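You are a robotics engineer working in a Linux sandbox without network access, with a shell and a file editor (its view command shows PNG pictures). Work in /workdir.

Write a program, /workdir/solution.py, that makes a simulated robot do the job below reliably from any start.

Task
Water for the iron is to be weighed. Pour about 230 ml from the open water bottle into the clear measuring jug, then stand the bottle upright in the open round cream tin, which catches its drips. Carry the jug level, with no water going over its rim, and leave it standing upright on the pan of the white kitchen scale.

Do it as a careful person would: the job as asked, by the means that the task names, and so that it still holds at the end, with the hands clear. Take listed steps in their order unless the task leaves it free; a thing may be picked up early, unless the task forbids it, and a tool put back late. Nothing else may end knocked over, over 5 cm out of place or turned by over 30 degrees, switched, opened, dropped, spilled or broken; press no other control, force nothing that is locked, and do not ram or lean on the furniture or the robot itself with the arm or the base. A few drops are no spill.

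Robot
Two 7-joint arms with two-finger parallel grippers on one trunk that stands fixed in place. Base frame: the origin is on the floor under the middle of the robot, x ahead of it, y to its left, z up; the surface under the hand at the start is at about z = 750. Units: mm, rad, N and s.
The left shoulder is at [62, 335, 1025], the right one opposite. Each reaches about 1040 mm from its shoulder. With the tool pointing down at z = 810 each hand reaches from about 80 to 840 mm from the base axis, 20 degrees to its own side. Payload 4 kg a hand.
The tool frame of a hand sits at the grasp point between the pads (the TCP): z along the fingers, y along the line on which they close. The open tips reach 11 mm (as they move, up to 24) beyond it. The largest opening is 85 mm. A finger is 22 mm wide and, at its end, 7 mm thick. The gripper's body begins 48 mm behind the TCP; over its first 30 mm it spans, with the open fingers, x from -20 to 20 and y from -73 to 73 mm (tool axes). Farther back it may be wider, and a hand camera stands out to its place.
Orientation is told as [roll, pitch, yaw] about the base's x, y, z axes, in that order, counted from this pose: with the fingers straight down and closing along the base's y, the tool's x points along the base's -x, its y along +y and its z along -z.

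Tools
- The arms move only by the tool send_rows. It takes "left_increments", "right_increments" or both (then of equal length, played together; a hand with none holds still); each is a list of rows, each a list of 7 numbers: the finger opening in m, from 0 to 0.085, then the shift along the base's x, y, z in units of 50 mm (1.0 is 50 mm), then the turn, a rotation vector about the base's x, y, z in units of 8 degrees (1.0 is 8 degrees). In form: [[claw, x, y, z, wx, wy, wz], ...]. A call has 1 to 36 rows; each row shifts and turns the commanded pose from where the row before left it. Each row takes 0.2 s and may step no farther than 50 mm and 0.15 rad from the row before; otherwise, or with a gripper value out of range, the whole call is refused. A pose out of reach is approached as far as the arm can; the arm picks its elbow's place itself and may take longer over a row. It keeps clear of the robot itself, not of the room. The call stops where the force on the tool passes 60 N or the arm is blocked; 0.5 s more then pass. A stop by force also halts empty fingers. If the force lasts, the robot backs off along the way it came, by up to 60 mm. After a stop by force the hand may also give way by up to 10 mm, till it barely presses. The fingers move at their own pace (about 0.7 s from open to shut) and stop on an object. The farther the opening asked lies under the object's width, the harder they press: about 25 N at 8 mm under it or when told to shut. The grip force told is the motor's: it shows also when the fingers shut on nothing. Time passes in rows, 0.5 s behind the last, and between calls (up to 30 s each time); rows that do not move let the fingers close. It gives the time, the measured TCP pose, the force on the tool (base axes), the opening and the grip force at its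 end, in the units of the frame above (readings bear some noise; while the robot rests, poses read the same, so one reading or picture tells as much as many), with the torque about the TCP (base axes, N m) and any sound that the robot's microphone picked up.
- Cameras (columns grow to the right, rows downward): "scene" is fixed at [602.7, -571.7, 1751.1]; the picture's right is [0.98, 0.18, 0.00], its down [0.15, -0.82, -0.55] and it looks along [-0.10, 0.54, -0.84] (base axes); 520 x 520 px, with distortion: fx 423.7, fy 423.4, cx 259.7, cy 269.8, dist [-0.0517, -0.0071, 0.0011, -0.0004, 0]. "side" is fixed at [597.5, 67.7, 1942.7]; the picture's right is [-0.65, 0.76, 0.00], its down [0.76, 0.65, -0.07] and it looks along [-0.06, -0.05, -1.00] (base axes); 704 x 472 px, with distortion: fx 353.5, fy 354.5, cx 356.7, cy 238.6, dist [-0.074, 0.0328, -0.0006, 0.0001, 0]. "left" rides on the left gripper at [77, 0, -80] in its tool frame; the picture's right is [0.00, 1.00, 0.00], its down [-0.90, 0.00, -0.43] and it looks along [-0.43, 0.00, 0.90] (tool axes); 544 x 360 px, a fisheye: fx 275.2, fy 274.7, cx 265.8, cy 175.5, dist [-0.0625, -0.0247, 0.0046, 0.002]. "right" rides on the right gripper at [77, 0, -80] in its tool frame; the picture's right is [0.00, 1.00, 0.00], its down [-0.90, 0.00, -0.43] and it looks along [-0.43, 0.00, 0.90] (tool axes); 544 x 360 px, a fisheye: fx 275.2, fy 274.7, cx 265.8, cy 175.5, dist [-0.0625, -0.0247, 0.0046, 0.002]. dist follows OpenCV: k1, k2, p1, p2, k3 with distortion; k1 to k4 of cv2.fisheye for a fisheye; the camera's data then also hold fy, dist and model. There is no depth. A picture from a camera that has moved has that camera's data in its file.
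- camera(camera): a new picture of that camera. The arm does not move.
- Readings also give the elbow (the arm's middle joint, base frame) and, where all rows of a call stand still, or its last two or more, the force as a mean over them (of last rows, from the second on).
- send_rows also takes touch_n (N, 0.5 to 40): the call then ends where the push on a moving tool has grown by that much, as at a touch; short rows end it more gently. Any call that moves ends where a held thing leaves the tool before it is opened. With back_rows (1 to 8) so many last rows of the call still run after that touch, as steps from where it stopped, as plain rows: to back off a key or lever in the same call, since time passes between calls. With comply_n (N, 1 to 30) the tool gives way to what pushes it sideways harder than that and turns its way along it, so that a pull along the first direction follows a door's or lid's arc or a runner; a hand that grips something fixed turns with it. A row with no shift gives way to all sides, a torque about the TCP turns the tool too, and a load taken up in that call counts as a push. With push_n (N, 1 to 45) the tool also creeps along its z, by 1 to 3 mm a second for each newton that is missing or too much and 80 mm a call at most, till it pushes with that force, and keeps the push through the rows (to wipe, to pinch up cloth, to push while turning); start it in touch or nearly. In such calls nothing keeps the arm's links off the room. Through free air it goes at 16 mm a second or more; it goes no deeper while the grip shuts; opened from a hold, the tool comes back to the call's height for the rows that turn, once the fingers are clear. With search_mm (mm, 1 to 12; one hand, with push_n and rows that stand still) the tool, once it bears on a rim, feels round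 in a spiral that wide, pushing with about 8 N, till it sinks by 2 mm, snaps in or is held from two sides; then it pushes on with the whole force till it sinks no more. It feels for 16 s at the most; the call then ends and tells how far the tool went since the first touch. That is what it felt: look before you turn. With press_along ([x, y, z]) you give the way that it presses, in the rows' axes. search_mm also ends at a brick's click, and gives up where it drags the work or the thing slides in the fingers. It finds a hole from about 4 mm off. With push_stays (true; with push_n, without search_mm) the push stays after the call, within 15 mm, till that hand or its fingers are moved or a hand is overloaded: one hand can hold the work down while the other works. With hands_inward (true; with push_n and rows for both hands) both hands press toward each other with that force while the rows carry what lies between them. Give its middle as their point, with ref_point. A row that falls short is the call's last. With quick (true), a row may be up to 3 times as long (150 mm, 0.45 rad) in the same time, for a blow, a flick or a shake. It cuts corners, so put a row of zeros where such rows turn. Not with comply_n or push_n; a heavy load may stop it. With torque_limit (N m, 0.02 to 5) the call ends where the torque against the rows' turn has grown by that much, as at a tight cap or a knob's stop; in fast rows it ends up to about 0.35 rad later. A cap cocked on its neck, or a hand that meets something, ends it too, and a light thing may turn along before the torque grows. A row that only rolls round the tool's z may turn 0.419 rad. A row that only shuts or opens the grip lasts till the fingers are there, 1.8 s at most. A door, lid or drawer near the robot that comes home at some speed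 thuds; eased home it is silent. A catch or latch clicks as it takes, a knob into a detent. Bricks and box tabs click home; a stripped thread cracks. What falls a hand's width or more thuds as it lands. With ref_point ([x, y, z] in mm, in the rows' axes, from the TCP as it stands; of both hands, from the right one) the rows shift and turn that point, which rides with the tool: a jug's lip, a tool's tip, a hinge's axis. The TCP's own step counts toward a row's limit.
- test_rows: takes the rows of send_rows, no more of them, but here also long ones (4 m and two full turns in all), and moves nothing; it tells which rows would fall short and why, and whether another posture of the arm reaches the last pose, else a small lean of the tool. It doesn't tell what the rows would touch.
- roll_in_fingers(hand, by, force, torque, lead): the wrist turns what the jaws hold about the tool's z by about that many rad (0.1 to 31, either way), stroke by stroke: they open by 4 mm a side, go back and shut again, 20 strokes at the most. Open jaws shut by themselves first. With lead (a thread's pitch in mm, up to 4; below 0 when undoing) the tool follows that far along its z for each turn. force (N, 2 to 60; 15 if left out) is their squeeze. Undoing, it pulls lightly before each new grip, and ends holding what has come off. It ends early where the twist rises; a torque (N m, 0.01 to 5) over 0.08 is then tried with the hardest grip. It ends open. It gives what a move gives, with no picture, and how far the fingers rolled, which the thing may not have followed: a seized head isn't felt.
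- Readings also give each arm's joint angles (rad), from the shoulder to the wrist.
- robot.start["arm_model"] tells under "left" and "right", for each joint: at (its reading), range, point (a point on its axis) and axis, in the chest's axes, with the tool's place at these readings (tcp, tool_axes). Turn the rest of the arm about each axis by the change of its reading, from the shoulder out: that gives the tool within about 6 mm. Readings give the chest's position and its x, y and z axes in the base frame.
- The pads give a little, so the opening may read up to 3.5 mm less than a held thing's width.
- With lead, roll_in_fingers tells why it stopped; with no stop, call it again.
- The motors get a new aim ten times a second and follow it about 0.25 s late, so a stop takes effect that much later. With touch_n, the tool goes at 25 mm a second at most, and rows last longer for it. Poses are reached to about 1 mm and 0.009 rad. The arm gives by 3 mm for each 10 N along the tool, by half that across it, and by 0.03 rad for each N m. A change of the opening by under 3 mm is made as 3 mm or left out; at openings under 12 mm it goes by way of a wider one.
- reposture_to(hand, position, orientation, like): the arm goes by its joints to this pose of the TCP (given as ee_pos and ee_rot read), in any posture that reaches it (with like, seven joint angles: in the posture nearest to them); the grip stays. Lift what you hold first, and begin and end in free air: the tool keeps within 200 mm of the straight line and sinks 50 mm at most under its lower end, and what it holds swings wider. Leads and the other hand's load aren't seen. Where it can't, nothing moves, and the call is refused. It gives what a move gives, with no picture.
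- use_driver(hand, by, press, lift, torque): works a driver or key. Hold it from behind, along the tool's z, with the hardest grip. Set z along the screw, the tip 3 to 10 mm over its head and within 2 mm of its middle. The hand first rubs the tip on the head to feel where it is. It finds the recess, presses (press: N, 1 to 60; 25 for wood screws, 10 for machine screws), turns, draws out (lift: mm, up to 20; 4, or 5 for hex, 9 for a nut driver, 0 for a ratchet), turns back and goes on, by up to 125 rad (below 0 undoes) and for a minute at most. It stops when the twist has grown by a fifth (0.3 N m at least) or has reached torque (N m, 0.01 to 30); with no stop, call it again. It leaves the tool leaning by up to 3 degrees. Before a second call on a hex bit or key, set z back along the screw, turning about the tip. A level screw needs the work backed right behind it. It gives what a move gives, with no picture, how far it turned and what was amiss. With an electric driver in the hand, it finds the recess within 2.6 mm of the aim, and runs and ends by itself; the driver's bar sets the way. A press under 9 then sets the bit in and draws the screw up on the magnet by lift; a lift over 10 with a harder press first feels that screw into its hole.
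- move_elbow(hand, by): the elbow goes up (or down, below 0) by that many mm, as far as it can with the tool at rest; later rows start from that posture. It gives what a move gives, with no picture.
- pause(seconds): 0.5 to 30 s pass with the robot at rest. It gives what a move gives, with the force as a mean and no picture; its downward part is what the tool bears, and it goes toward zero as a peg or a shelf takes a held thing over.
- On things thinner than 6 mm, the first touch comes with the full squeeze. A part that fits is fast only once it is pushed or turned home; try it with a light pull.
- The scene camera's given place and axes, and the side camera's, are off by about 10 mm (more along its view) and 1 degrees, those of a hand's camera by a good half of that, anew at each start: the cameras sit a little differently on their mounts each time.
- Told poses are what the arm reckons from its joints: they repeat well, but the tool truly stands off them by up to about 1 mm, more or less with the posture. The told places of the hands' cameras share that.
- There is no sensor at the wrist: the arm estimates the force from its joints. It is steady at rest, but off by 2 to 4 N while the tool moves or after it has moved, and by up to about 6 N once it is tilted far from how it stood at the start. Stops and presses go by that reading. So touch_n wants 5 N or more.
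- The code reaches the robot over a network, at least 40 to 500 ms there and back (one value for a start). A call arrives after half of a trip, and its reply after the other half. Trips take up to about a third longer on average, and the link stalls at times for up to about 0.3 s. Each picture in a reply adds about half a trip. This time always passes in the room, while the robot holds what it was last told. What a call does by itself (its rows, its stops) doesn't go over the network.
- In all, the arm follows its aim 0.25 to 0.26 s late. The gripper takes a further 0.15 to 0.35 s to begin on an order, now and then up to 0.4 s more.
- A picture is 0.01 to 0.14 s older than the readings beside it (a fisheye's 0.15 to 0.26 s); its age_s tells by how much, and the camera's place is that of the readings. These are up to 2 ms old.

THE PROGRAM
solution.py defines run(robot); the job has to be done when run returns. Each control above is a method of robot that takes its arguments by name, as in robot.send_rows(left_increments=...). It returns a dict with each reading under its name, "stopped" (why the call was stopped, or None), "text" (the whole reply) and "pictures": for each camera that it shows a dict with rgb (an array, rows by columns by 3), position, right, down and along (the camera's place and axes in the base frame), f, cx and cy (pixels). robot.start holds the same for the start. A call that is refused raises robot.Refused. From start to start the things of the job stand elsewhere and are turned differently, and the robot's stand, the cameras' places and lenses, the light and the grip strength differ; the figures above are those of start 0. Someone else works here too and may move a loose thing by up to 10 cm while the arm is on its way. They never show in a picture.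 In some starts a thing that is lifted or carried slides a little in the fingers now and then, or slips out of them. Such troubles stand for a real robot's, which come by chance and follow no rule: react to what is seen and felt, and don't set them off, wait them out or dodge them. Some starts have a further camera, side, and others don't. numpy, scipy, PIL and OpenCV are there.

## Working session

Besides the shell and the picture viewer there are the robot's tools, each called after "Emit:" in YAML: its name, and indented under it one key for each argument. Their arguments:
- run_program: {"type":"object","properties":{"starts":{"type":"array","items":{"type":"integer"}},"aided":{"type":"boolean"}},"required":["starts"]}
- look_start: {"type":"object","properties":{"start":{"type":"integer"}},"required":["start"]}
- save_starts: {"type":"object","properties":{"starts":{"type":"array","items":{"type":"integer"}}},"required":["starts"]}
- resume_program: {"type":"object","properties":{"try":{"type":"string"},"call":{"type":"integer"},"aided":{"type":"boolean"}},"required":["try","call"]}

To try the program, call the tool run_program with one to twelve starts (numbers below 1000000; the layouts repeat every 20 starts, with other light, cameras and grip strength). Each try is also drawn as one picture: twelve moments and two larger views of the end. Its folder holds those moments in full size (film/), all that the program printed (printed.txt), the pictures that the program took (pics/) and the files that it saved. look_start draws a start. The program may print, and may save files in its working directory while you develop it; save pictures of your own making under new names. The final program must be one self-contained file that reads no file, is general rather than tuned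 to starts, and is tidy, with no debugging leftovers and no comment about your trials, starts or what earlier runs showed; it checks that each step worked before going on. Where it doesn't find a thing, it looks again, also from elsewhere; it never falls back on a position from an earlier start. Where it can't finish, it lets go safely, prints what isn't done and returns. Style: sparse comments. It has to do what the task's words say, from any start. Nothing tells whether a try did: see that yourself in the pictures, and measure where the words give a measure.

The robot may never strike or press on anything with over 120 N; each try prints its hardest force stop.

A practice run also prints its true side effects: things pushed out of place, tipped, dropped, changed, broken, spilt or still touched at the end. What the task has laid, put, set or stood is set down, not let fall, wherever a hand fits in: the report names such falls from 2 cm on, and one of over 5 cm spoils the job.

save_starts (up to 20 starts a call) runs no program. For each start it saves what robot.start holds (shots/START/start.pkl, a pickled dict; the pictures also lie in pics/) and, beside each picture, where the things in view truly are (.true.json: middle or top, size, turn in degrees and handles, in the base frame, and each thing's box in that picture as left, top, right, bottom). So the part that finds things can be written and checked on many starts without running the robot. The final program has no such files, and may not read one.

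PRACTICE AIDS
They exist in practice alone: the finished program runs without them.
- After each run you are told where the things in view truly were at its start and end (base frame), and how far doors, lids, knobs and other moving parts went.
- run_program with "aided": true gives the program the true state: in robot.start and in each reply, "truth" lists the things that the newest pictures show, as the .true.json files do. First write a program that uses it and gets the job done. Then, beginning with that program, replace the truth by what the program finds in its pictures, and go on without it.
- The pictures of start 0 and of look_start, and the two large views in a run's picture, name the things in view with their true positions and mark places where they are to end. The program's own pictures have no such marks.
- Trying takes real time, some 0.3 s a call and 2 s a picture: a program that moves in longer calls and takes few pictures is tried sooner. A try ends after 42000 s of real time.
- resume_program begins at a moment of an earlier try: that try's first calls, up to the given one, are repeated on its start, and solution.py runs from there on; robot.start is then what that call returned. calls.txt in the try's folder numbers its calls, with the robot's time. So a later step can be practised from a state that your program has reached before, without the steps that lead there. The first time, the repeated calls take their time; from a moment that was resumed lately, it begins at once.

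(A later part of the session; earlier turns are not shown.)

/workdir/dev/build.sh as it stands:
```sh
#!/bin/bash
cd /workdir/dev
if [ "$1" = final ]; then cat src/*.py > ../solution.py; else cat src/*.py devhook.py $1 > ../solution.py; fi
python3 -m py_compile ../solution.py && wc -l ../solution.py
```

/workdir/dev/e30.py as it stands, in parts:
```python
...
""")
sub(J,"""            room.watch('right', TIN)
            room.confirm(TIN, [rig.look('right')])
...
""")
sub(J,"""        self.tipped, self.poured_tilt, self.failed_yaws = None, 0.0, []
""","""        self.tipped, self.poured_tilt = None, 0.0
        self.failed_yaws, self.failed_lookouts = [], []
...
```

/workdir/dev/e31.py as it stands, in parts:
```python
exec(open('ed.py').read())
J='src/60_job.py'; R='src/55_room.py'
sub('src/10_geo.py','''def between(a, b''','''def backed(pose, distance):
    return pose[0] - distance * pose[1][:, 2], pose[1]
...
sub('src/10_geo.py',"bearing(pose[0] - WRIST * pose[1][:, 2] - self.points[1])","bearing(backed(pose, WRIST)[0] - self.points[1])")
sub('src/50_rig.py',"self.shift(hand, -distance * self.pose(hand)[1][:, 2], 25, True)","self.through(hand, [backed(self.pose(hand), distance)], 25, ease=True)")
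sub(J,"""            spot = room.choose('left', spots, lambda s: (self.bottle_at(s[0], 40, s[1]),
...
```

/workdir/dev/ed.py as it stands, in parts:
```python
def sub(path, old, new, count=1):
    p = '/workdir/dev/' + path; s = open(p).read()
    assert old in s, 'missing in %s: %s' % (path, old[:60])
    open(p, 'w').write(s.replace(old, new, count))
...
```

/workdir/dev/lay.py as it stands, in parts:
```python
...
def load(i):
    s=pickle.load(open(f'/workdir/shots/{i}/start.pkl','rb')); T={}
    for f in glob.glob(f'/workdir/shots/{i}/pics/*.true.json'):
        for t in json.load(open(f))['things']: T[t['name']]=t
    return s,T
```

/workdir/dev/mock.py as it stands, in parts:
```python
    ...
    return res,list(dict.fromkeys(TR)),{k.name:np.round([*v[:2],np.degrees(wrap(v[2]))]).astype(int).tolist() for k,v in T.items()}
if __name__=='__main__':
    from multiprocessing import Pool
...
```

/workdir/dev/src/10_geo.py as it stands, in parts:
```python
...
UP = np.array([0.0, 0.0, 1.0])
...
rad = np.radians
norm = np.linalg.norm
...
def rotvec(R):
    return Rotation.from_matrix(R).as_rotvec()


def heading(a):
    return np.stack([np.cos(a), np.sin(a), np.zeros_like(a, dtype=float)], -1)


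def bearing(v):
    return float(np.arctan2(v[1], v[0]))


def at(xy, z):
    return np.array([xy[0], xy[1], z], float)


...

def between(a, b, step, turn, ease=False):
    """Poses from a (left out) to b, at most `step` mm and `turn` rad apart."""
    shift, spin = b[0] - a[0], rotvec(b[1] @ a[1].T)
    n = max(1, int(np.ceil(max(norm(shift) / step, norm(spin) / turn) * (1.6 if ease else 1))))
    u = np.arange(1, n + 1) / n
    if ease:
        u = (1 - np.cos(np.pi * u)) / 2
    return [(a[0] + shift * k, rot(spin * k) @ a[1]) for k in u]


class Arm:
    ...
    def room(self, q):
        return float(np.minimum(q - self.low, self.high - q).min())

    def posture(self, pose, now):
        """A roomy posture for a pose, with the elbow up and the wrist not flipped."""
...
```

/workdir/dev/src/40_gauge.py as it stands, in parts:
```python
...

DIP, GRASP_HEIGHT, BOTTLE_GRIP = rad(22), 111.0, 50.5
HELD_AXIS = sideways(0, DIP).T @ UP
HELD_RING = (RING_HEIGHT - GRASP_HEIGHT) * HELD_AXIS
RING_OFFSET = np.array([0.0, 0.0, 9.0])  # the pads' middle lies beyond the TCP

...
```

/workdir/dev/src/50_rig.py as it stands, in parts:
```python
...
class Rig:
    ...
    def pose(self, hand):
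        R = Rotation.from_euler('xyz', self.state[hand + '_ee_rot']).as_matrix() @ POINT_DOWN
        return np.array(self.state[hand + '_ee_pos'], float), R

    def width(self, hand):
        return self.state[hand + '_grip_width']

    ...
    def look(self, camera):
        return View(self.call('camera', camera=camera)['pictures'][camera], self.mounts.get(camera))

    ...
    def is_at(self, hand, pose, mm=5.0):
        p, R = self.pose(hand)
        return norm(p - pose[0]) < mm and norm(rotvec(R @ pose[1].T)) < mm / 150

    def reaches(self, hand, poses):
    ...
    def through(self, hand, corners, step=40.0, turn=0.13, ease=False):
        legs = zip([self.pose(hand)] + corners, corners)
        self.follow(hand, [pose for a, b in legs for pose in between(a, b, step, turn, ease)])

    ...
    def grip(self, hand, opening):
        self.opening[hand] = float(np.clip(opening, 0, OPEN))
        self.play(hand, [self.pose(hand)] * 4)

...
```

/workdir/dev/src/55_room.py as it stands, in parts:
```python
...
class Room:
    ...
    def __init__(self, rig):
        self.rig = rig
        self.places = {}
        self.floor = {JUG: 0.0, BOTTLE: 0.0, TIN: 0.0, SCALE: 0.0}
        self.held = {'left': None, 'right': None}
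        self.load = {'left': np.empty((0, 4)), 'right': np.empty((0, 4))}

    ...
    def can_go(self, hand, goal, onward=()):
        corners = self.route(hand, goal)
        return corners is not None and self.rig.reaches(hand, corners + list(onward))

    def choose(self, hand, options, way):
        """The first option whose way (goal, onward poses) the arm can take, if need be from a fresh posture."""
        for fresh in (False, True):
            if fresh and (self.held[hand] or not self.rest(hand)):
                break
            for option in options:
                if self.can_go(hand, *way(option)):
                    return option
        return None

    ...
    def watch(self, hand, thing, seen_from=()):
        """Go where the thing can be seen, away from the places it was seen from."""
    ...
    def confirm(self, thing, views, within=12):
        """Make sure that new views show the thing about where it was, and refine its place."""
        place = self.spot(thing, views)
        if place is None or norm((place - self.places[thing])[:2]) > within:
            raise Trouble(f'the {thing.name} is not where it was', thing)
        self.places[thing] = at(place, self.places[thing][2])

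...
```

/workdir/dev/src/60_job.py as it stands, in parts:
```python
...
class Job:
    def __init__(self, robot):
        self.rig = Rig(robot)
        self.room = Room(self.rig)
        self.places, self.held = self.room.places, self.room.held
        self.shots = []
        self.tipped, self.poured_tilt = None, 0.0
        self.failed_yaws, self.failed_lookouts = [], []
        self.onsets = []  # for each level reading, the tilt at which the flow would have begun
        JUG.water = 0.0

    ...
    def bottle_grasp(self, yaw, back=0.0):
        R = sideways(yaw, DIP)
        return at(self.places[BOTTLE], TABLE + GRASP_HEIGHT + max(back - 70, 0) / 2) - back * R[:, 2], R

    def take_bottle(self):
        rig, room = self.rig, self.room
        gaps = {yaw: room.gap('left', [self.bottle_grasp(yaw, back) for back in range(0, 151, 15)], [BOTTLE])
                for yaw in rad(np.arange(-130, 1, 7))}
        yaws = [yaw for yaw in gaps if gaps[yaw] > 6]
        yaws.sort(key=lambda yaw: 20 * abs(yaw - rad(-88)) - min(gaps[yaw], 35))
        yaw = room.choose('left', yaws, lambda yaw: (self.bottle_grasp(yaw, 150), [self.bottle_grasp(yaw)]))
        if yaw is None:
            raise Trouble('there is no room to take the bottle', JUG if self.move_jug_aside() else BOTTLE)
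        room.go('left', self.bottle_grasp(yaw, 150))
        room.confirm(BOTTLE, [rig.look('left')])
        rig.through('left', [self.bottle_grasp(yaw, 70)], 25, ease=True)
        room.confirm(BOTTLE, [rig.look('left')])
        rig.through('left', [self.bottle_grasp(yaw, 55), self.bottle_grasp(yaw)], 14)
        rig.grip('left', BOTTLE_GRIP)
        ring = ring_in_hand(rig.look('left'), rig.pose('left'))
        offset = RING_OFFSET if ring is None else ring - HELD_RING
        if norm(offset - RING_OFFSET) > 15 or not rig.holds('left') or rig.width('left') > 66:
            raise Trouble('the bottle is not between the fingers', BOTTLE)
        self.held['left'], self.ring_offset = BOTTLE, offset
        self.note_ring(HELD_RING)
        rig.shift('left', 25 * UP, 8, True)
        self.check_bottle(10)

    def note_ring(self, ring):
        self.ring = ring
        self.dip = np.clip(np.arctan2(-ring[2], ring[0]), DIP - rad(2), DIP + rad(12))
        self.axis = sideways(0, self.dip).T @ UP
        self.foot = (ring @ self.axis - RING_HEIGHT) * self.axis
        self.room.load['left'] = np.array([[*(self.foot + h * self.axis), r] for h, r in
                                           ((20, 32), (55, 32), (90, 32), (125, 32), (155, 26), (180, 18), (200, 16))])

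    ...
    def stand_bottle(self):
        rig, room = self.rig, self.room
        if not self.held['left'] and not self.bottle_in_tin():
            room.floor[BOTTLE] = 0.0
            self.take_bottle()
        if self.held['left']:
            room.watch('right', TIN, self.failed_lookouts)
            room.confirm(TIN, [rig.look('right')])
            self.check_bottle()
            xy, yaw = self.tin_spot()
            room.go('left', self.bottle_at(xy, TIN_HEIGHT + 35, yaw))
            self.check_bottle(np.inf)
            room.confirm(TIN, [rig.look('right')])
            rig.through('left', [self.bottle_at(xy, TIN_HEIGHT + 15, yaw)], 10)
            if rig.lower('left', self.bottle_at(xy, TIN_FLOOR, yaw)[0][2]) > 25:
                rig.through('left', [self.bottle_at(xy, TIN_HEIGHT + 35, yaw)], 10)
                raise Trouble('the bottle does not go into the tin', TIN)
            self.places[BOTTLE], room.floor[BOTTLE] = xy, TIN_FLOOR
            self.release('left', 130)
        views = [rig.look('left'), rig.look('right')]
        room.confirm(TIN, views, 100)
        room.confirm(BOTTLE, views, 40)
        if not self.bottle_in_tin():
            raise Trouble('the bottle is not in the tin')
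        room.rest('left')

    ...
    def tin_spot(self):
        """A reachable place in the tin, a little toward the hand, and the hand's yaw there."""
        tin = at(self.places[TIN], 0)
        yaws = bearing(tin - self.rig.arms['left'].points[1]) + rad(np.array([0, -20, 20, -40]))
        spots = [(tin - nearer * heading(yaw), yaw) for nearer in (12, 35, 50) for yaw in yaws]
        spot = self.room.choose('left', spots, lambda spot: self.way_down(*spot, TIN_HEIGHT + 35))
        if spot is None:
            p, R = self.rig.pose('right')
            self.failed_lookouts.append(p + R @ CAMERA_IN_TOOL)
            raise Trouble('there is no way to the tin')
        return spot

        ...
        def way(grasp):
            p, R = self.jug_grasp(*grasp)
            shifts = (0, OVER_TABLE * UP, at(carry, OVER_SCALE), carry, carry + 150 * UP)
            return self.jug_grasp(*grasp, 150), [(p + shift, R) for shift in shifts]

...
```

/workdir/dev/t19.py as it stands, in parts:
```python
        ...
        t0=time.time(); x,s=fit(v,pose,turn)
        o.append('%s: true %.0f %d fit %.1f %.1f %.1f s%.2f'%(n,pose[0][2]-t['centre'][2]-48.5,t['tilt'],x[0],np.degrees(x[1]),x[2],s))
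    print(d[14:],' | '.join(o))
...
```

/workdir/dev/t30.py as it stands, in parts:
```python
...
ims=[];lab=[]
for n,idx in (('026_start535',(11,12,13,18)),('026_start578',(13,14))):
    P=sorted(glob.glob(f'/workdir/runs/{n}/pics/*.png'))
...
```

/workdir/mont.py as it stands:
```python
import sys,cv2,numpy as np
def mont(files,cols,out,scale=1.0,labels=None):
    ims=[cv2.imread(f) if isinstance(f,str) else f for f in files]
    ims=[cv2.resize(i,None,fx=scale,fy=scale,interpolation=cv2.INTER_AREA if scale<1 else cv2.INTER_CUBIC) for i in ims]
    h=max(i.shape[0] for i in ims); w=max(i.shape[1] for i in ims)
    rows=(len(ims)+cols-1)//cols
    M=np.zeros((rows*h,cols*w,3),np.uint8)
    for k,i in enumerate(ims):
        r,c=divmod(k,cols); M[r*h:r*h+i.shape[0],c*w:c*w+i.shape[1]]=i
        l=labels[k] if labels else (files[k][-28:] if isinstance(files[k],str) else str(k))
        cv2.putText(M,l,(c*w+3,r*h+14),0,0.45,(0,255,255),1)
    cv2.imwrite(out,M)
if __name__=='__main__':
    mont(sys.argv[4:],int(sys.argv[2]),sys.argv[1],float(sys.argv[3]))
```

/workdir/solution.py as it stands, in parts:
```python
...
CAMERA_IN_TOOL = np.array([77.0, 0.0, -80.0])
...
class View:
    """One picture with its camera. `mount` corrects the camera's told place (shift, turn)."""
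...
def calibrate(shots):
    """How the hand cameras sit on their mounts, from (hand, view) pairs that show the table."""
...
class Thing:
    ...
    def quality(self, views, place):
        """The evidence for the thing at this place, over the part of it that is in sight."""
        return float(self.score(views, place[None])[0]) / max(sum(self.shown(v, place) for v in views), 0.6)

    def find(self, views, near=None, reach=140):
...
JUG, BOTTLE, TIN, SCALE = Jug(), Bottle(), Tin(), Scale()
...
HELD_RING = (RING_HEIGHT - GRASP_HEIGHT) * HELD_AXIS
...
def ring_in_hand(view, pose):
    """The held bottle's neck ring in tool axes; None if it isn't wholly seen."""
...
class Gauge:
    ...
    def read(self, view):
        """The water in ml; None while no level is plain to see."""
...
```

Emit:
run_program:
  starts: [6,11,309,578,13]
  aided: true

```text
start 6: the program ran to its end; ended at 56 s after 35 calls; force stops 0; side effects: water bottle broken; water bottle is still touched; picture: runs/031_start6/film.png
truly, at the start (base frame, mm): water bottle middle [597.0, 62.0, 856.0], turned -8.0 degrees; measuring jug middle [339.0, 167.0, 822.0], turned 19.0 degrees; button tin top [969.0, 133.0, 754.0], turned -52.0 degrees; kitchen scale pan top [378.0, -170.0, 768.0], turned -90.0 degrees; kitchen scale middle [360.0, -170.0, 759.0], turned -90.0 degrees; kitchen scale tare button middle [274.0, -225.0, 769.0], slid to -0.0 (shut 0.0, open 2.0)
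truly, at the end (base frame, mm): water bottle middle [597.0, 61.0, 856.0], turned -10.0 degrees; measuring jug middle [339.0, 167.0, 822.0], turned 19.0 degrees; button tin top [969.0, 133.0, 754.0], turned -52.0 degrees; kitchen scale pan top [378.0, -170.0, 768.0], turned -90.0 degrees; lid middle [670.0, 200.0, 756.0], turned -90.0 degrees; dotted square middle [615.0, -134.0, 751.0], its own corners [[493.0, -30.0, 750.0], [516.0, -265.0, 751.0], [752.0, -233.0, 751.0], [701.0, -8.0, 750.0]], 100% lying open; dotted square middle [615.0, -137.0, 753.0], its own corners [[494.0, -35.0, 752.0], [513.0, -263.0, 754.0], [750.0, -238.0, 753.0], [703.0, -14.0, 752.0]], 100% lying open; top dotted square middle [616.0, -143.0, 755.0], its own corners [[478.0, -56.0, 754.0], [510.0, -257.0, 755.0], [750.0, -232.0, 755.0], [729.0, -25.0, 753.0]], 100% lying open; dotted square middle [615.0, -138.0, 752.0], its own corners [[494.0, -34.0, 751.0], [517.0, -269.0, 752.0], [753.0, -238.0, 752.0], [698.0, -11.0, 751.0]], 100% lying open; dotted square middle [617.0, -145.0, 754.0], its own corners [[480.0, -57.0, 753.0], [510.0, -261.0, 754.0], [751.0, -237.0, 754.0], [728.0, -26.0, 752.0]], 100% lying open; dotted square middle [617.0, -147.0, 753.0], its own corners [[479.0, -55.0, 751.0], [510.0, -267.0, 753.0], [752.0, -241.0, 753.0], [728.0, -25.0, 751.0]], 100% lying open; dotted square middle [616.0, -148.0, 752.0], its own corners [[479.0, -57.0, 751.0], [508.0, -271.0, 752.0], [748.0, -240.0, 751.0], [727.0, -26.0, 751.0]], 100% lying open; kitchen scale middle [360.0, -170.0, 759.0], turned -90.0 degrees; muslin square middle [888.0, -157.0, 752.0], its own corners [[758.0, -38.0, 752.0], [748.0, -282.0, 750.0], [1007.0, -286.0, 752.0], [1044.0, -20.0, 751.0]], 100%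 lying open; muslin square middle [891.0, -161.0, 750.0], its own corners [[747.0, -42.0, 750.0], [754.0, -285.0, 750.0], [1016.0, -290.0, 750.0], [1053.0, -23.0, 751.0]], 100% lying open; button tin middle [969.0, 133.0, 792.0], turned -52.0 degrees
truly, parts that move: kitchen scale tare button slides from 0 (shut) to 2 (open) mm: -0 at the start, -0 to -0 on the way, -0 at the end
65:65.3/0.1 62:62.4/1.0 59:60.1/4.7 56:58.0/9.3 53:55.6/15.0 50:53.3/14.1 47:50.4/16.9 44:48.1/21.9 50:50.7/1.4 56:56.7/0.1 62:62.9/0.0 68:68.9/0.1 62:61.6/0.1 56:56.7/0.1 53:53.6/0.1 50:50.4/3.0

start 11: the program ran to its end; ended at 57 s after 35 calls; force stops 0; side effects: water bottle is still touched; picture: runs/031_start11/film.png
truly, at the start (base frame, mm): water bottle middle [547.0, 38.0, 856.0], turned 66.0 degrees; measuring jug middle [384.0, 135.0, 822.0], turned -127.0 degrees; button tin top [974.0, 132.0, 754.0], turned 111.0 degrees; kitchen scale pan top [378.0, -170.0, 768.0], turned -90.0 degrees; kitchen scale middle [360.0, -170.0, 759.0], turned -90.0 degrees; kitchen scale tare button middle [274.0, -225.0, 769.0], slid to -0.0 (shut 0.0, open 2.0); top dotted square middle [616.0, -143.0, 755.0], its own corners [[478.0, -56.0, 754.0], [510.0, -257.0, 755.0], [750.0, -232.0, 755.0], [729.0, -25.0, 753.0]], 100% lying open; dotted square middle [615.0, -137.0, 753.0], its own corners [[494.0, -35.0, 752.0], [513.0, -263.0, 754.0], [750.0, -238.0, 753.0], [703.0, -14.0, 752.0]], 100% lying open; dotted square middle [617.0, -145.0, 754.0], its own corners [[480.0, -57.0, 753.0], [510.0, -261.0, 754.0], [751.0, -237.0, 754.0], [728.0, -26.0, 752.0]], 100% lying open; dotted square middle [615.0, -138.0, 752.0], its own corners [[494.0,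 -34.0, 751.0], [517.0, -269.0, 752.0], [753.0, -238.0, 752.0], [698.0, -11.0, 751.0]], 100% lying open; dotted square middle [617.0, -147.0, 753.0], its own corners [[479.0, -55.0, 751.0], [510.0, -267.0, 753.0], [752.0, -241.0, 753.0], [728.0, -25.0, 751.0]], 100% lying open; dotted square middle [616.0, -148.0, 752.0], its own corners [[479.0, -57.0, 751.0], [508.0, -271.0, 752.0], [748.0, -240.0, 751.0], [727.0, -26.0, 751.0]], 100% lying open; dotted square middle [615.0, -134.0, 751.0], its own corners [[493.0, -30.0, 750.0], [516.0, -265.0, 751.0], [752.0, -233.0, 751.0], [701.0, -8.0, 750.0]], 100% lying open; dotted square middle [616.0, -147.0, 750.0], its own corners [[481.0, -54.0, 750.0], [506.0, -269.0, 750.0], [751.0, -242.0, 750.0], [726.0, -24.0, 750.0]], 100% lying open
truly, at the end (base frame, mm): water bottle middle [547.0, 37.0, 857.0], turned 66.0 degrees; measuring jug middle [384.0, 135.0, 822.0], turned -127.0 degrees; button tin top [974.0, 132.0, 754.0], turned 111.0 degrees; kitchen scale pan top [378.0, -170.0, 768.0], turned -90.0 degrees; dotted square middle [615.0, -134.0, 751.0], its own corners [[493.0, -30.0, 750.0], [516.0, -265.0, 751.0], [752.0, -233.0, 751.0], [701.0, -8.0, 750.0]], 100% lying open; dotted square middle [615.0, -137.0, 753.0], its own corners [[494.0, -35.0, 752.0], [513.0, -263.0, 754.0], [750.0, -238.0, 753.0], [703.0, -14.0, 752.0]], 100% lying open; top dotted square middle [616.0, -143.0, 755.0], its own corners [[478.0, -56.0, 754.0], [510.0, -257.0, 755.0], [750.0, -232.0, 755.0], [729.0, -25.0, 753.0]], 100% lying open; dotted square middle [615.0, -138.0, 752.0], its own corners [[494.0, -34.0, 751.0], [517.0, -269.0, 752.0], [753.0, -238.0, 752.0], [698.0, -11.0, 751.0]], 100% lying open; lid middle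 [670.0, 200.0, 756.0], turned -90.0 degrees; dotted square middle [617.0, -145.0, 754.0], its own corners [[480.0, -57.0, 753.0], [510.0, -261.0, 754.0], [751.0, -237.0, 754.0], [728.0, -26.0, 752.0]], 100% lying open; dotted square middle [617.0, -147.0, 753.0], its own corners [[479.0, -55.0, 751.0], [510.0, -267.0, 753.0], [752.0, -241.0, 753.0], [728.0, -25.0, 751.0]], 100% lying open; dotted square middle [616.0, -148.0, 752.0], its own corners [[479.0, -57.0, 751.0], [508.0, -271.0, 752.0], [748.0, -240.0, 751.0], [727.0, -26.0, 751.0]], 100% lying open; dotted square middle [616.0, -147.0, 750.0], its own corners [[481.0, -54.0, 750.0], [506.0, -269.0, 750.0], [751.0, -242.0, 750.0], [726.0, -24.0, 750.0]], 100% lying open; kitchen scale middle [360.0, -170.0, 759.0], turned -90.0 degrees; kitchen scale tare button middle [274.0, -225.0, 769.0], slid to -0.0 (shut 0.0, open 2.0); muslin square middle [888.0, -157.0, 752.0], its own corners [[758.0, -38.0, 752.0], [748.0, -282.0, 750.0], [1007.0, -286.0, 752.0], [1044.0, -20.0, 751.0]], 100% lying open
truly, parts that move: kitchen scale tare button slides from 0 (shut) to 2 (open) mm: -0 at the start, -0 to -0 on the way, -0 at the end
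65:65.1/0.1 62:62.9/0.8 59:61.0/4.0 56:59.2/8.4 53:58.8/10.6 50:57.0/15.9 47:57.0/16.0 44:57.0/16.1 50:57.0/16.1 56:59.2/6.4 62:62.5/0.3 68:68.5/0.1 62:62.9/0.5 56:59.2/6.9 53:58.1/10.4 50:56.2/16.5

start 309: the program ran to its end; ended at 51 s after 35 calls; force stops 0; side effects: water bottle is still touched; picture: runs/031_start309/film.png
truly, at the start (base frame, mm): water bottle middle [516.0, 217.0, 856.0], turned -24.0 degrees; measuring jug middle [283.0, 102.0, 822.0], turned 21.0 degrees; button tin top [971.0, 132.0, 754.0], turned 151.0 degrees; kitchen scale pan top [328.0, -170.0, 768.0], turned -90.0 degrees; kitchen scale middle [310.0, -170.0, 759.0], turned -90.0 degrees
truly, at the end (base frame, mm): water bottle middle [517.0, 216.0, 857.0], turned -22.0 degrees; measuring jug middle [283.0, 102.0, 822.0], turned 21.0 degrees; button tin top [971.0, 132.0, 754.0], turned 151.0 degrees; kitchen scale pan top [328.0, -170.0, 768.0], turned -90.0 degrees; lid middle [620.0, 200.0, 756.0], turned -90.0 degrees; dotted square middle [565.0, -134.0, 751.0], its own corners [[443.0, -30.0, 750.0], [466.0, -265.0, 751.0], [702.0, -233.0, 751.0], [651.0, -8.0, 750.0]], 100% lying open; dotted square middle [565.0, -137.0, 753.0], its own corners [[444.0, -35.0, 752.0], [463.0, -263.0, 754.0], [700.0, -238.0, 753.0], [653.0, -14.0, 752.0]], 100% lying open; dotted square middle [565.0, -138.0, 752.0], its own corners [[444.0, -34.0, 751.0], [467.0, -269.0, 752.0], [703.0, -238.0, 752.0], [648.0, -11.0, 751.0]], 100% lying open; top dotted square middle [566.0, -143.0, 755.0], its own corners [[428.0, -56.0, 754.0], [460.0, -257.0, 755.0], [700.0, -232.0, 755.0], [679.0, -25.0, 753.0]], 100% lying open; dotted square middle [567.0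, -145.0, 754.0], its own corners [[430.0, -57.0, 753.0], [460.0, -261.0, 754.0], [701.0, -237.0, 754.0], [678.0, -26.0, 752.0]], 100% lying open; dotted square middle [567.0, -147.0, 753.0], its own corners [[429.0, -55.0, 751.0], [460.0, -267.0, 753.0], [702.0, -241.0, 753.0], [678.0, -25.0, 751.0]], 100% lying open; dotted square middle [566.0, -147.0, 750.0], its own corners [[431.0, -54.0, 750.0], [456.0, -269.0, 750.0], [701.0, -242.0, 750.0], [676.0, -24.0, 750.0]], 100% lying open; dotted square middle [566.0, -148.0, 752.0], its own corners [[429.0, -57.0, 751.0], [458.0, -271.0, 752.0], [698.0, -240.0, 751.0], [677.0, -26.0, 751.0]], 100% lying open; kitchen scale middle [310.0, -170.0, 759.0], turned -90.0 degrees
65:65.2/0.1 62:62.8/1.7 59:60.8/6.1 56:59.2/12.0 53:58.0/18.6 50:56.4/22.8 47:54.8/29.4 44:54.8/29.0 50:55.6/23.3 56:58.0/8.5 62:62.0/0.1 68:68.0/0.0 62:62.0/0.1 56:58.4/8.1 53:56.8/14.6 50:56.0/20.8

start 578: the program ran to its end; ended at 65 s after 35 calls; force stops 0; side effects: water bottle broken; water bottle is still touched; picture: runs/031_start578/film.png
truly, at the start (base frame, mm): water bottle middle [649.0, 169.0, 856.0], turned -84.0 degrees; measuring jug middle [401.0, 170.0, 822.0], turned 120.0 degrees; button tin top [970.0, 177.0, 754.0], turned 145.0 degrees; kitchen scale pan top [378.0, -120.0, 768.0], turned -90.0 degrees; kitchen scale middle [360.0, -120.0, 759.0], turned -90.0 degrees; kitchen scale tare button middle [274.0, -175.0, 769.0], slid to -0.0 (shut 0.0, open 2.0)
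truly, at the end (base frame, mm): water bottle middle [649.0, 168.0, 857.0], turned -83.0 degrees; measuring jug middle [401.0, 170.0, 822.0], turned 120.0 degrees; button tin top [970.0, 177.0, 754.0], turned 145.0 degrees; kitchen scale pan top [378.0, -120.0, 768.0], turned -90.0 degrees; lid middle [670.0, 250.0, 756.0], turned -90.0 degrees; dotted square middle [615.0, -84.0, 751.0], its own corners [[493.0, 20.0, 750.0], [516.0, -215.0, 751.0], [752.0, -183.0, 751.0], [701.0, 42.0, 750.0]], 100% lying open; dotted square middle [615.0, -87.0, 753.0], its own corners [[494.0, 15.0, 752.0], [513.0, -213.0, 754.0], [750.0, -188.0, 753.0], [703.0, 36.0, 752.0]], 100% lying open; top dotted square middle [616.0, -93.0, 755.0], its own corners [[478.0, -6.0, 754.0], [510.0, -207.0, 755.0], [750.0, -182.0, 755.0], [729.0, 25.0, 753.0]], 100% lying open; dotted square middle [615.0, -88.0, 752.0], its own corners [[494.0, 16.0, 751.0], [517.0, -219.0, 752.0], [753.0, -188.0, 752.0], [698.0, 39.0, 751.0]], 100% lying open; dotted square middle [617.0, -95.0, 754.0], its own corners [[480.0, -7.0, 753.0], [510.0, -211.0, 754.0], [751.0, -187.0, 754.0], [728.0, 24.0, 752.0]], 100% lying open; dotted square middle [617.0, -97.0, 753.0], its own corners [[479.0, -5.0, 751.0], [510.0, -217.0, 753.0], [752.0, -191.0, 753.0], [728.0, 25.0, 751.0]], 100% lying open; dotted square middle [616.0, -97.0, 750.0], its own corners [[481.0, -4.0, 750.0], [506.0, -219.0, 750.0], [751.0, -192.0, 750.0], [726.0, 26.0, 750.0]], 100% lying open; dotted square middle [616.0, -98.0, 752.0], its own corners [[479.0, -7.0, 751.0], [508.0, -221.0, 752.0], [748.0, -190.0, 751.0], [727.0, 24.0, 751.0]], 100% lying open; button tin middle [970.0, 177.0, 792.0], turned 145.0 degrees; muslin square middle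 [888.0, -107.0, 752.0], its own corners [[758.0, 12.0, 752.0], [748.0, -232.0, 750.0], [1007.0, -236.0, 752.0], [1044.0, 30.0, 751.0]], 100% lying open; muslin square middle [891.0, -111.0, 750.0], its own corners [[747.0, 8.0, 750.0], [754.0, -235.0, 750.0], [1016.0, -240.0, 750.0], [1053.0, 27.0, 751.0]], 100% lying open
truly, parts that move: kitchen scale tare button slides from 0 (shut) to 2 (open) mm: -0 at the start, -0 to -0 on the way, -0 at the end
65:65.3/0.1 62:61.1/3.5 59:60.5/6.2 56:58.2/12.2 53:56.3/15.7 50:53.8/16.1 47:51.5/18.3 44:48.6/18.0 50:51.2/5.9 56:56.0/0.1 62:62.1/0.1 68:67.8/0.1 62:62.1/0.1 56:56.0/0.1 53:53.8/1.3 50:50.6/2.1

start 13: the program ran to its end; ended at 52 s after 35 calls; force stops 0; side effects: water bottle broken; water bottle is still touched; picture: runs/031_start13/film.png
truly, at the start (base frame, mm): water bottle middle [586.0, 62.0, 856.0], turned -13.0 degrees; measuring jug middle [450.0, 98.0, 822.0], turned -75.0 degrees; button tin top [940.0, 118.0, 754.0], turned -85.0 degrees; kitchen scale pan top [378.0, -170.0, 768.0], turned -90.0 degrees; kitchen scale middle [360.0, -170.0, 759.0], turned -90.0 degrees; kitchen scale tare button middle [274.0, -225.0, 769.0], slid to -0.0 (shut 0.0, open 2.0)
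truly, at the end (base frame, mm): water bottle middle [586.0, 62.0, 857.0], turned -13.0 degrees; measuring jug middle [450.0, 98.0, 822.0], turned -75.0 degrees; button tin top [940.0, 118.0, 754.0], turned -85.0 degrees; kitchen scale pan top [378.0, -170.0, 768.0], turned -90.0 degrees; lid middle [670.0, 200.0, 756.0], turned -90.0 degrees; dotted square middle [615.0, -134.0, 751.0], its own corners [[493.0, -30.0, 750.0], [516.0, -265.0, 751.0], [752.0, -233.0, 751.0], [701.0, -8.0, 750.0]], 100% lying open; dotted square middle [615.0, -137.0, 753.0], its own corners [[494.0, -35.0, 752.0], [513.0, -263.0, 754.0], [750.0, -238.0, 753.0], [703.0, -14.0, 752.0]], 100% lying open; top dotted square middle [616.0, -143.0, 755.0], its own corners [[478.0, -56.0, 754.0], [510.0, -257.0, 755.0], [750.0, -232.0, 755.0], [729.0, -25.0, 753.0]], 100% lying open; dotted square middle [615.0, -138.0, 752.0], its own corners [[494.0, -34.0, 751.0], [517.0, -269.0, 752.0], [753.0, -238.0, 752.0], [698.0, -11.0, 751.0]], 100% lying open; dotted square middle [617.0, -145.0, 754.0], its own corners [[480.0, -57.0, 753.0], [510.0, -261.0, 754.0], [751.0, -237.0, 754.0], [728.0, -26.0, 752.0]], 100% lying open; dotted square middle [617.0, -147.0, 753.0], its own corners [[479.0, -55.0, 751.0], [510.0, -267.0, 753.0], [752.0, -241.0, 753.0], [728.0, -25.0, 751.0]], 100% lying open; dotted square middle [616.0, -147.0, 750.0], its own corners [[481.0, -54.0, 750.0], [506.0, -269.0, 750.0], [751.0, -242.0, 750.0], [726.0, -24.0, 750.0]], 100% lying open; dotted square middle [616.0, -148.0, 752.0], its own corners [[479.0, -57.0, 751.0], [508.0, -271.0, 752.0], [748.0, -240.0, 751.0], [727.0, -26.0, 751.0]], 100% lying open; kitchen scale middle [360.0, -170.0, 759.0], turned -90.0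 degrees; button tin middle [940.0, 118.0, 792.0], turned -85.0 degrees; muslin square middle [888.0, -157.0, 752.0], its own corners [[758.0, -38.0, 752.0], [748.0, -282.0, 750.0], [1007.0, -286.0, 752.0], [1044.0, -20.0, 751.0]], 100% lying open
truly, parts that move: kitchen scale tare button slides from 0 (shut) to 2 (open) mm: -0 at the start, -0 to -0 on the way, -0 at the end
65:65.3/0.1 62:62.6/0.1 59:59.8/1.9 56:58.1/7.2 53:56.1/13.4 50:54.1/16.1 47:50.7/15.4 44:48.3/20.7 50:51.7/5.2 56:56.8/0.1 62:61.5/0.1 68:67.7/0.1 62:61.5/0.0 56:55.8/0.1 53:53.0/2.1 50:51.7/5.8
```

```bash
cd /workdir/dev
cp final_v2.py ../solution.py
cat > flib.py <<'E'
exec(open('/workdir/dev/tlib.py').read())
import json
def pics(d):
    out=[]
    for f in sorted(glob.glob(f'/workdir/runs/{d}/pics/*.png'))[4:]:
        pic=json.load(open(f[:-4]+'.json')); pic['rgb']=np.ascontiguousarray(cv2.imread(f)[:,:,::-1]); out.append((f.split('_')[-1][:-4],pic))
    return out
CAM=np.array([[0,1,0],[-.9,0,-.43],[-.43,0,.9]]).T
u,_,v_=np.linalg.svd(CAM); CAM=u@v_
def tool(pic):
    v=View(pic); R=v.told_axes@CAM.T; return v.told_place-R@CAMERA_IN_TOOL,R
def mounts(d):
    f=f'/workdir/runs/{d}/mounts.pkl'
    if not os.path.exists(f): pickle.dump(calibrate([(h,View(p)) for h,p in pics(d)[:7]]),open(f,'wb'))
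    return pickle.load(open(f,'rb'))
E
cat > t32.py <<'E'
exec(open('flib.py').read())
d='026_start535'; P=pics(d); M=mounts(d); print({h:(m[:3],np.degrees(m[3:])) for h,m in M.items()})
V=[View(p,M[h]) for h,p in P]; t=np.array([583,162,0.])
b=BOTTLE.find(V[:7]); print('survey',b-t, 'tin',TIN.find(V[:7])[:2]-[891,85],'scale',SCALE.find(V[:7])[:2]-[360,-220])
for i in range(7,15):
    p,R=tool(P[i][1])
    if i in (9,14): r=ring_in_hand(V[i],(p,R)); print(i,p,'ring',None if r is None else r-HELD_RING)
    else: b=BOTTLE.find([V[i]],b); print(i,p,b-t,'%.2f'%BOTTLE.quality([V[i]],b))
print(HELD_RING)
E
python3 t32.py
```

```text
{'left': (array([ 2.7, -1.1, -9.5]), array([ 0.2,  0. , -0.4])), 'right': (array([ 0.2,  5.5, -1.3]), array([ 0.1, -0.2,  0.2]))}
survey [-3.2  0.5  0. ] tin [-0.2  2.8] scale [-3.4 -0.8]
7 [575.5 302.  956. ] [ 0.5 -0.7  0. ] 0.81
8 [581.8 226.3 885.7] [ 2.6 -8.6  0. ] 0.61
9 [585.8 154.4 860.9] ring [  0.7  -0.4 -10.2]
10 [ 586.6  347.5 1064.9] [ 0.5 -3.9  0. ] 0.72
11 [ 449.1  290.1 1064.6] [ 2.2 -3.4  0. ] 0.71
12 [580.1 296.8 956.8] [1.4 3.  0. ] 0.72
13 [584.  222.5 886.8] [ 4.2 -9.1  0. ] 0.65
14 [587.1 153.4 860.8] ring [  1.   -0.4 -10. ]
[ 82.5   0.  -33.3]
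```

```bash
cd /workdir/dev
cat > t33.py <<'E'
exec(open('flib.py').read())
B={0:(627,121),1:None,2:(577,72),3:(539,-14),4:(502,124),5:(751,213),6:(597,62),7:(549,146),8:(644,55),9:(516,217),10:(551,196),11:(547,38),12:(627,125),13:(586,62),14:(541,142),15:(583,162),16:(538,184),17:(577,89),18:(649,169),19:(752,42)}
def one(d):
    t=B[int(d.split('start')[1])%20]
    if t is None: return None
    P=pics(d); M=mounts(d)
    if not M: return None
    V=[View(p,M[h]) for h,p in P[:16]]; t=at(t,0); b0=BOTTLE.find(V[:7])
    for i in range(7,13):
        if P[i][0]=='left' and abs(tool(P[i][1])[0][2]-861)<3 and tool(P[i-1][1])[0][2]>880: break
    else: return None
    p,R=tool(P[i][1]); f=heading(bearing(R[:,2])); s=np.cross(UP,f)
    b1=BOTTLE.find([V[i-2]],b0); b2=BOTTLE.find([V[i-1]],b1); b3=BOTTLE.find(V[i-2:i],b1); b4=BOTTLE.find(V[:7]+V[i-2:i],b1)
    r=ring_in_hand(V[i],(p,R))
    return d,[((b-t)@f,(b-t)@s) for b in (b0,b1,b2,b3,b4)],None if r is None else (r-HELD_RING)[2],(t-p)@f
if __name__=='__main__':
    from multiprocessing import Pool
    D=sorted(os.path.basename(d) for d in glob.glob('../runs/02[346]_*')+glob.glob('../runs/01[234]_*'))
    R=[r for r in Pool(2).map(one,D) if r]
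    for d,E,r,tf in R: print(d.replace('start','').ljust(8),'fwd',np.array(E)[:,0],'side',np.array(E)[:,1],'ring',r and round(r),'true %.0f'%tf)
    A=np.array([r[1] for r in R]); A=A[np.abs(A).max((1,2))<15]; print(A.mean(0).T,A.std(0).T,np.abs(A).max(0).T,sep='\n')
E
export OMP_NUM_THREADS=1; time python3 t33.py
```

```text
012_0    fwd [ 0.8 -2.9 -3.7 -3.5 -2.4] side [-0.   1.1  1.5  1.4  1. ] ring 9 true 5
012_2    fwd [ 2.8 -1.5 -2.6 -2.1 -1.7] side [-0.1 -3.  -3.8 -3.7 -3.3] ring 12 true 4
012_4    fwd [-0.1 -1.1 -2.2 -1.6 -0.7] side [-1.1 -1.8 -1.9 -1.9 -1.7] ring None true 2
012_5    fwd [ 0.7 -1.9 -6.7 -7.  -0.5] side [-2.   0.3 -1.1  0.2 -0.4] ring None true 8
012_6    fwd [-0.8  0.8 -2.3 -1.8 -0.7] side [-0.7 -1.  -2.3 -1.9 -1.2] ring 9 true 2
012_7    fwd [-2.8 -5.  -4.5 -4.8 -4. ] side [-1.  -1.7 -1.4 -1.5 -1.5] ring 5 true 5
013_10   fwd [-1.5 -0.3  0.7  0.3 -0.1] side [-0.6 -0.9 -0.9 -1.  -0.9] ring 4 true -1
013_11   fwd [ 1.2 -2.3 -3.4 -3.  -2.5] side [1.3 1.4 0.9 1.2 1.1] ring 11 true 4
013_12   fwd [-1.9 -1.8 -1.7 -1.8 -1.8] side [ 0.1 -1.  -0.6 -0.7 -0.5] ring 7 true 3
013_6    fwd [-1.1 -0.6 -3.2 -2.1 -1.3] side [-1.3 -0.9 -1.8 -1.5 -1.5] ring 14 true 4
013_8    fwd [1.1 3.2 5.3 4.5 1.9] side [-1.4 -2.1 -2.4 -2.4 -2.3] ring 7 true -4
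013_9    fwd [ 3.5 -4.1 -4.  -4.  -3.6] side [-1.5 -3.8 -3.9 -3.8 -3.6] ring 6 true 4
014_13   fwd [-0.2 -3.1 -5.7 -4.7 -1.3] side [-0.2  0.7 -0.7 -0.5  0.1] ring None true 5
014_14   fwd [ 1.6 -2.   2.3 -1.5  1.1] side [-0.3  1.6  0.6  1.5  0.6] ring 2 true -2
014_15   fwd [ 1.5 -1.6 -2.7 -2.1 -0.3] side [-1.5 -1.9 -2.4 -2.3 -2. ] ring 10 true 4
014_16   fwd [-2.6 -1.3 -2.8 -2.3 -2.3] side [-0.7 -0.2 -0.7 -0.7 -0.7] ring None true 3
014_17   fwd [ 0.2 -1.5 -2.6 -1.9  0.4] side [-0.2 -1.6 -2.7 -2.1 -0.6] ring 10 true 4
014_18   fwd [-0.7 -6.9 -5.4 -6.1 -1.1] side [-0.7 -0.3 -0.9 -0.6 -0.6] ring 11 true 6
014_19   fwd [ 0.8 -5.1 -6.7 -6.   0.5] side [-0.7  1.7  1.6  1.6 -0.2] ring 17 true 7
014_6    fwd [-0.   1.6  1.4  1.5  1. ] side [-0.7  0.1 -0.7 -0.4 -0.6] ring 7 true -1
023_120  fwd [-0.2 -3.  -4.5 -3.7 -0.9] side [ 0.   0.3 -0.   0.2  0.2] ring None true 5
023_162  fwd [ 0.1 -0.6 -0.6 -0.6 -0.6] side [-1.3  1.1  1.5  1.4  1.1] ring 9 true 1
023_183  fwd [ 0.7 -1.8 -1.  -1.4 -0.7] side [-1.1 -0.1 -0.8 -0.7 -0.7] ring 4 true 3
023_204  fwd [-0.4 -0.1  1.   0.4 -0.2] side [-1.6 -1.2 -1.2 -1.3 -1.4] ring None true 0
024_225  fwd [-2.8 -2.7 -2.9 -2.8 -2.6] side [ 0.1 -1.2 -1.2 -1.2 -1. ] ring None true 4
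024_246  fwd [-0.9 -2.6 -3.2 -3.  -1.8] side [-1.6 -0.5 -1.2 -1.1 -1. ] ring 11 true 4
024_267  fwd [-0.7 -4.2 -2.9 -3.6 -2.3] side [ 0.3 -0.6 -1.6 -1.2 -0.8] ring 9 true 3
024_288  fwd [-0.9 -1.3 -1.7 -1.6 -1.3] side [ 0.1 -0.3 -0.1 -0.1 -0.1] ring 10 true 2
024_309  fwd [-0.6 -3.5 -2.9 -3.2 -1.9] side [-1.5  0.1 -0.6 -0.3 -0.5] ring 9 true 4
024_333  fwd [-0.5 -1.8  0.3 -1.1 -0.6] side [ 1.7  1.8 -0.   1.3  1.5] ring None true 0
024_356  fwd [ 0.6 -1.9 -0.5 -1.1 -0.8] side [-0.6 -0.1  0.3  0.1  0.1] ring None true 0
026_429  fwd [1.4 2.6 1.4 1.8 1.7] side [-1.7 -0.6 -0.2 -0.4 -0.7] ring 3 true -1
026_450  fwd [-1.2 -1.7 -2.4 -1.9 -1.4] side [-0.3 -1.2 -1.4 -1.1 -1. ] ring 7 true 2
026_471  fwd [2.1 0.7 0.7 0.6 1.7] side [ 0.5  0.3 -0.2 -0.1  0.2] ring None true -1
026_492  fwd [ 1.2 -1.2  1.8  0.3  0.2] side [-0.8 -1.8 -2.3 -2.1 -1.9] ring None true -1
026_514  fwd [ 0.6 -1.9  1.6  0.3  0.6] side [-1.9 -2.3 -2.7 -2.6 -2.5] ring 6 true -1
026_535  fwd [-0.6  0.7  8.8  0.7 -1.3] side [-3.1  0.5  2.3  0.7 -0.1] ring -10 true -8
026_557  fwd [ 1.3 -4.3 -4.1 -4.2 -2.7] side [-2.3  0.3  0.8  0.6  0.5] ring 7 true 5
026_578  fwd [ 1.4 -0.  -2.8 -1.7  0.9] side [-1.   0.3  0.1  0.3 -0.1] ring None true 3
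026_599  fwd [-0.6 -2.8 -5.  -4.2 -1.4] side [-0.9 -1.5 -2.1 -1.9 -1.7] ring 14 true 6
026_603  fwd [ 0.6 -2.6 -3.  -2.9 -2.3] side [ 0.3 -1.9 -1.5 -1.6 -1.5] ring 7 true 4
026_626  fwd [-0.3 -1.1 -3.2 -2.5 -0.6] side [-0.4 -0.7 -0.9 -0.8 -0.4] ring 9 true 4
026_653  fwd [ 0.5 -1.1 -1.8 -1.5 -0.2] side [-0.7 -0.5 -1.3 -1.2 -0.6] ring None true 2
[[ 0.1 -1.7 -1.8 -2.  -0.9]
 [-0.7 -0.5 -0.9 -0.7 -0.7]]
[[1.4 2.  3.  2.2 1.4]
 [0.9 1.2 1.4 1.3 1.1]]
[[3.5 6.9 8.8 7.  4. ]
 [3.1 3.8 3.9 3.8 3.6]]
real	4m42.533s
user	8m30.278s
sys	0m5.420s
```

```bash
cd /workdir/dev; cat > e32.py <<'E'
exec(open('ed.py').read())
J='src/60_job.py'; R='src/55_room.py'; G='src/40_gauge.py'
sub(G,"DIP, GRASP_HEIGHT, BOTTLE_GRIP = rad(22), 111.0, 50.5\n","DIP, GRASP_HEIGHT = rad(22), 111.0\nBOTTLE_GRIP, LEAST_WIDTH = 54.0, 56.0  # squeezed narrower than that, the thin bottle keeps a dent\n")
sub(G,"RING_OFFSET = np.array([0.0, 0.0, 9.0])","RING_OFFSET = np.array([0.0, 0.0, 8.0])")
sub(J,"""        room.confirm(BOTTLE, [rig.look('left')])
        rig.through('left', [self.bottle_grasp(yaw, 70)], 25, ease=True)
        room.confirm(BOTTLE, [rig.look('left')])
        rig.through('left', [self.bottle_grasp(yaw, 55), self.bottle_grasp(yaw)], 14)
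        rig.grip('left', BOTTLE_GRIP)
""","""        self.aim_at_bottle(yaw)
        rig.through('left', [self.bottle_grasp(yaw, 70)], 25, ease=True)
        self.aim_at_bottle(yaw)
        rig.through('left', [self.bottle_grasp(yaw, 55), self.bottle_grasp(yaw)], 14)
        self.squeeze_bottle()
""")
sub(J,"norm(offset - RING_OFFSET) > 15","norm(offset - RING_OFFSET) > 22")
sub(J,"""    def note_ring(self, ring):
""","""    def aim_at_bottle(self, yaw):
        \"\"\"Look again; so low a view tells the bottle's direction better than its distance.\"\"\"
        before = self.places[BOTTLE]
        self.room.confirm(BOTTLE, [self.rig.look('left')], 16)
        self.places[BOTTLE] -= 0.6 * ((self.places[BOTTLE] - before) @ heading(yaw)) * heading(yaw)

    def squeeze_bottle(self):
        \"\"\"Grip as firmly as the bottle allows; a small change of the opening goes by way of a wider one.\"\"\"
        self.rig.grip('left', BOTTLE_GRIP)
        further = min(1.3 * (self.rig.width('left') - LEAST_WIDTH), 4)
        if further > 0.7:
            self.rig.grip('left', BOTTLE_GRIP + 4)
            self.rig.grip('left', BOTTLE_GRIP - further)

    def note_ring(self, ring):
""")
sub(J,"room.watch('right', TIN, self.failed_lookouts)","room.watch('right', TIN)")
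sub(J,"""            p, R = self.rig.pose('right')
            self.failed_lookouts.append(p + R @ CAMERA_IN_TOOL)
""","")
sub(J,"""        self.tipped, self.poured_tilt = None, 0.0
        self.failed_yaws, self.failed_lookouts = [], []
""","""        self.tipped, self.poured_tilt, self.failed_yaws = None, 0.0, []
""")
sub(R,"""        \"\"\"The first option whose way (goal, onward poses) the arm can take, if need be from a fresh posture.\"\"\"
""","""        \"\"\"The first option whose way (goal, onward poses) the arm can take, if need be from a fresh posture.

        Goals that were chosen before come last, so that a second attempt differs from the first.
        \"\"\"
        options = sorted(options, key=lambda option: sum(alike(way(option)[0], goal, 15) for goal in self.chosen))
""")
sub(R,"""                if self.can_go(hand, *way(option)):
""","""                if self.can_go(hand, *way(option)):
                    self.chosen.append(way(option)[0])
""")
sub(R,"""        self.places = {}
""","""        self.places, self.chosen = {}, []
""")
sub('src/10_geo.py',"def between(a, b","""def alike(a, b, mm):
    return norm(a[0] - b[0]) < mm and norm(rotvec(a[1] @ b[1].T)) < mm / 150


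def between(a, b""")
sub('src/50_rig.py',"""        p, R = self.pose(hand)
        return norm(p - pose[0]) < mm and norm(rotvec(R @ pose[1].T)) < mm / 150
""","""        return alike(self.pose(hand), pose, mm)
""")
E
python3 e32.py; export OMP_NUM_THREADS=1; time python3 mock.py 0 800
```

```text
18 Counter({('ok',): 769, ('ok', 'there is no room to take the bottle'): 23, ('ok', 'there is no way to the tin'): 7, ('FAIL pour', 'there is no room to take the bottle'): 1})
500 FAIL pour there is no room to take the bottle {'jug': [444, 112, 168], 'bottle': [532, -10, 0], 'tin': [938, 119, 0], 'scale': [360, -171, 0]}
real	2m17.610s
user	4m27.154s
sys	0m0.687s
```

```bash
cd /workdir/dev; ./build.sh
```

```text
1429 ../solution.py
```

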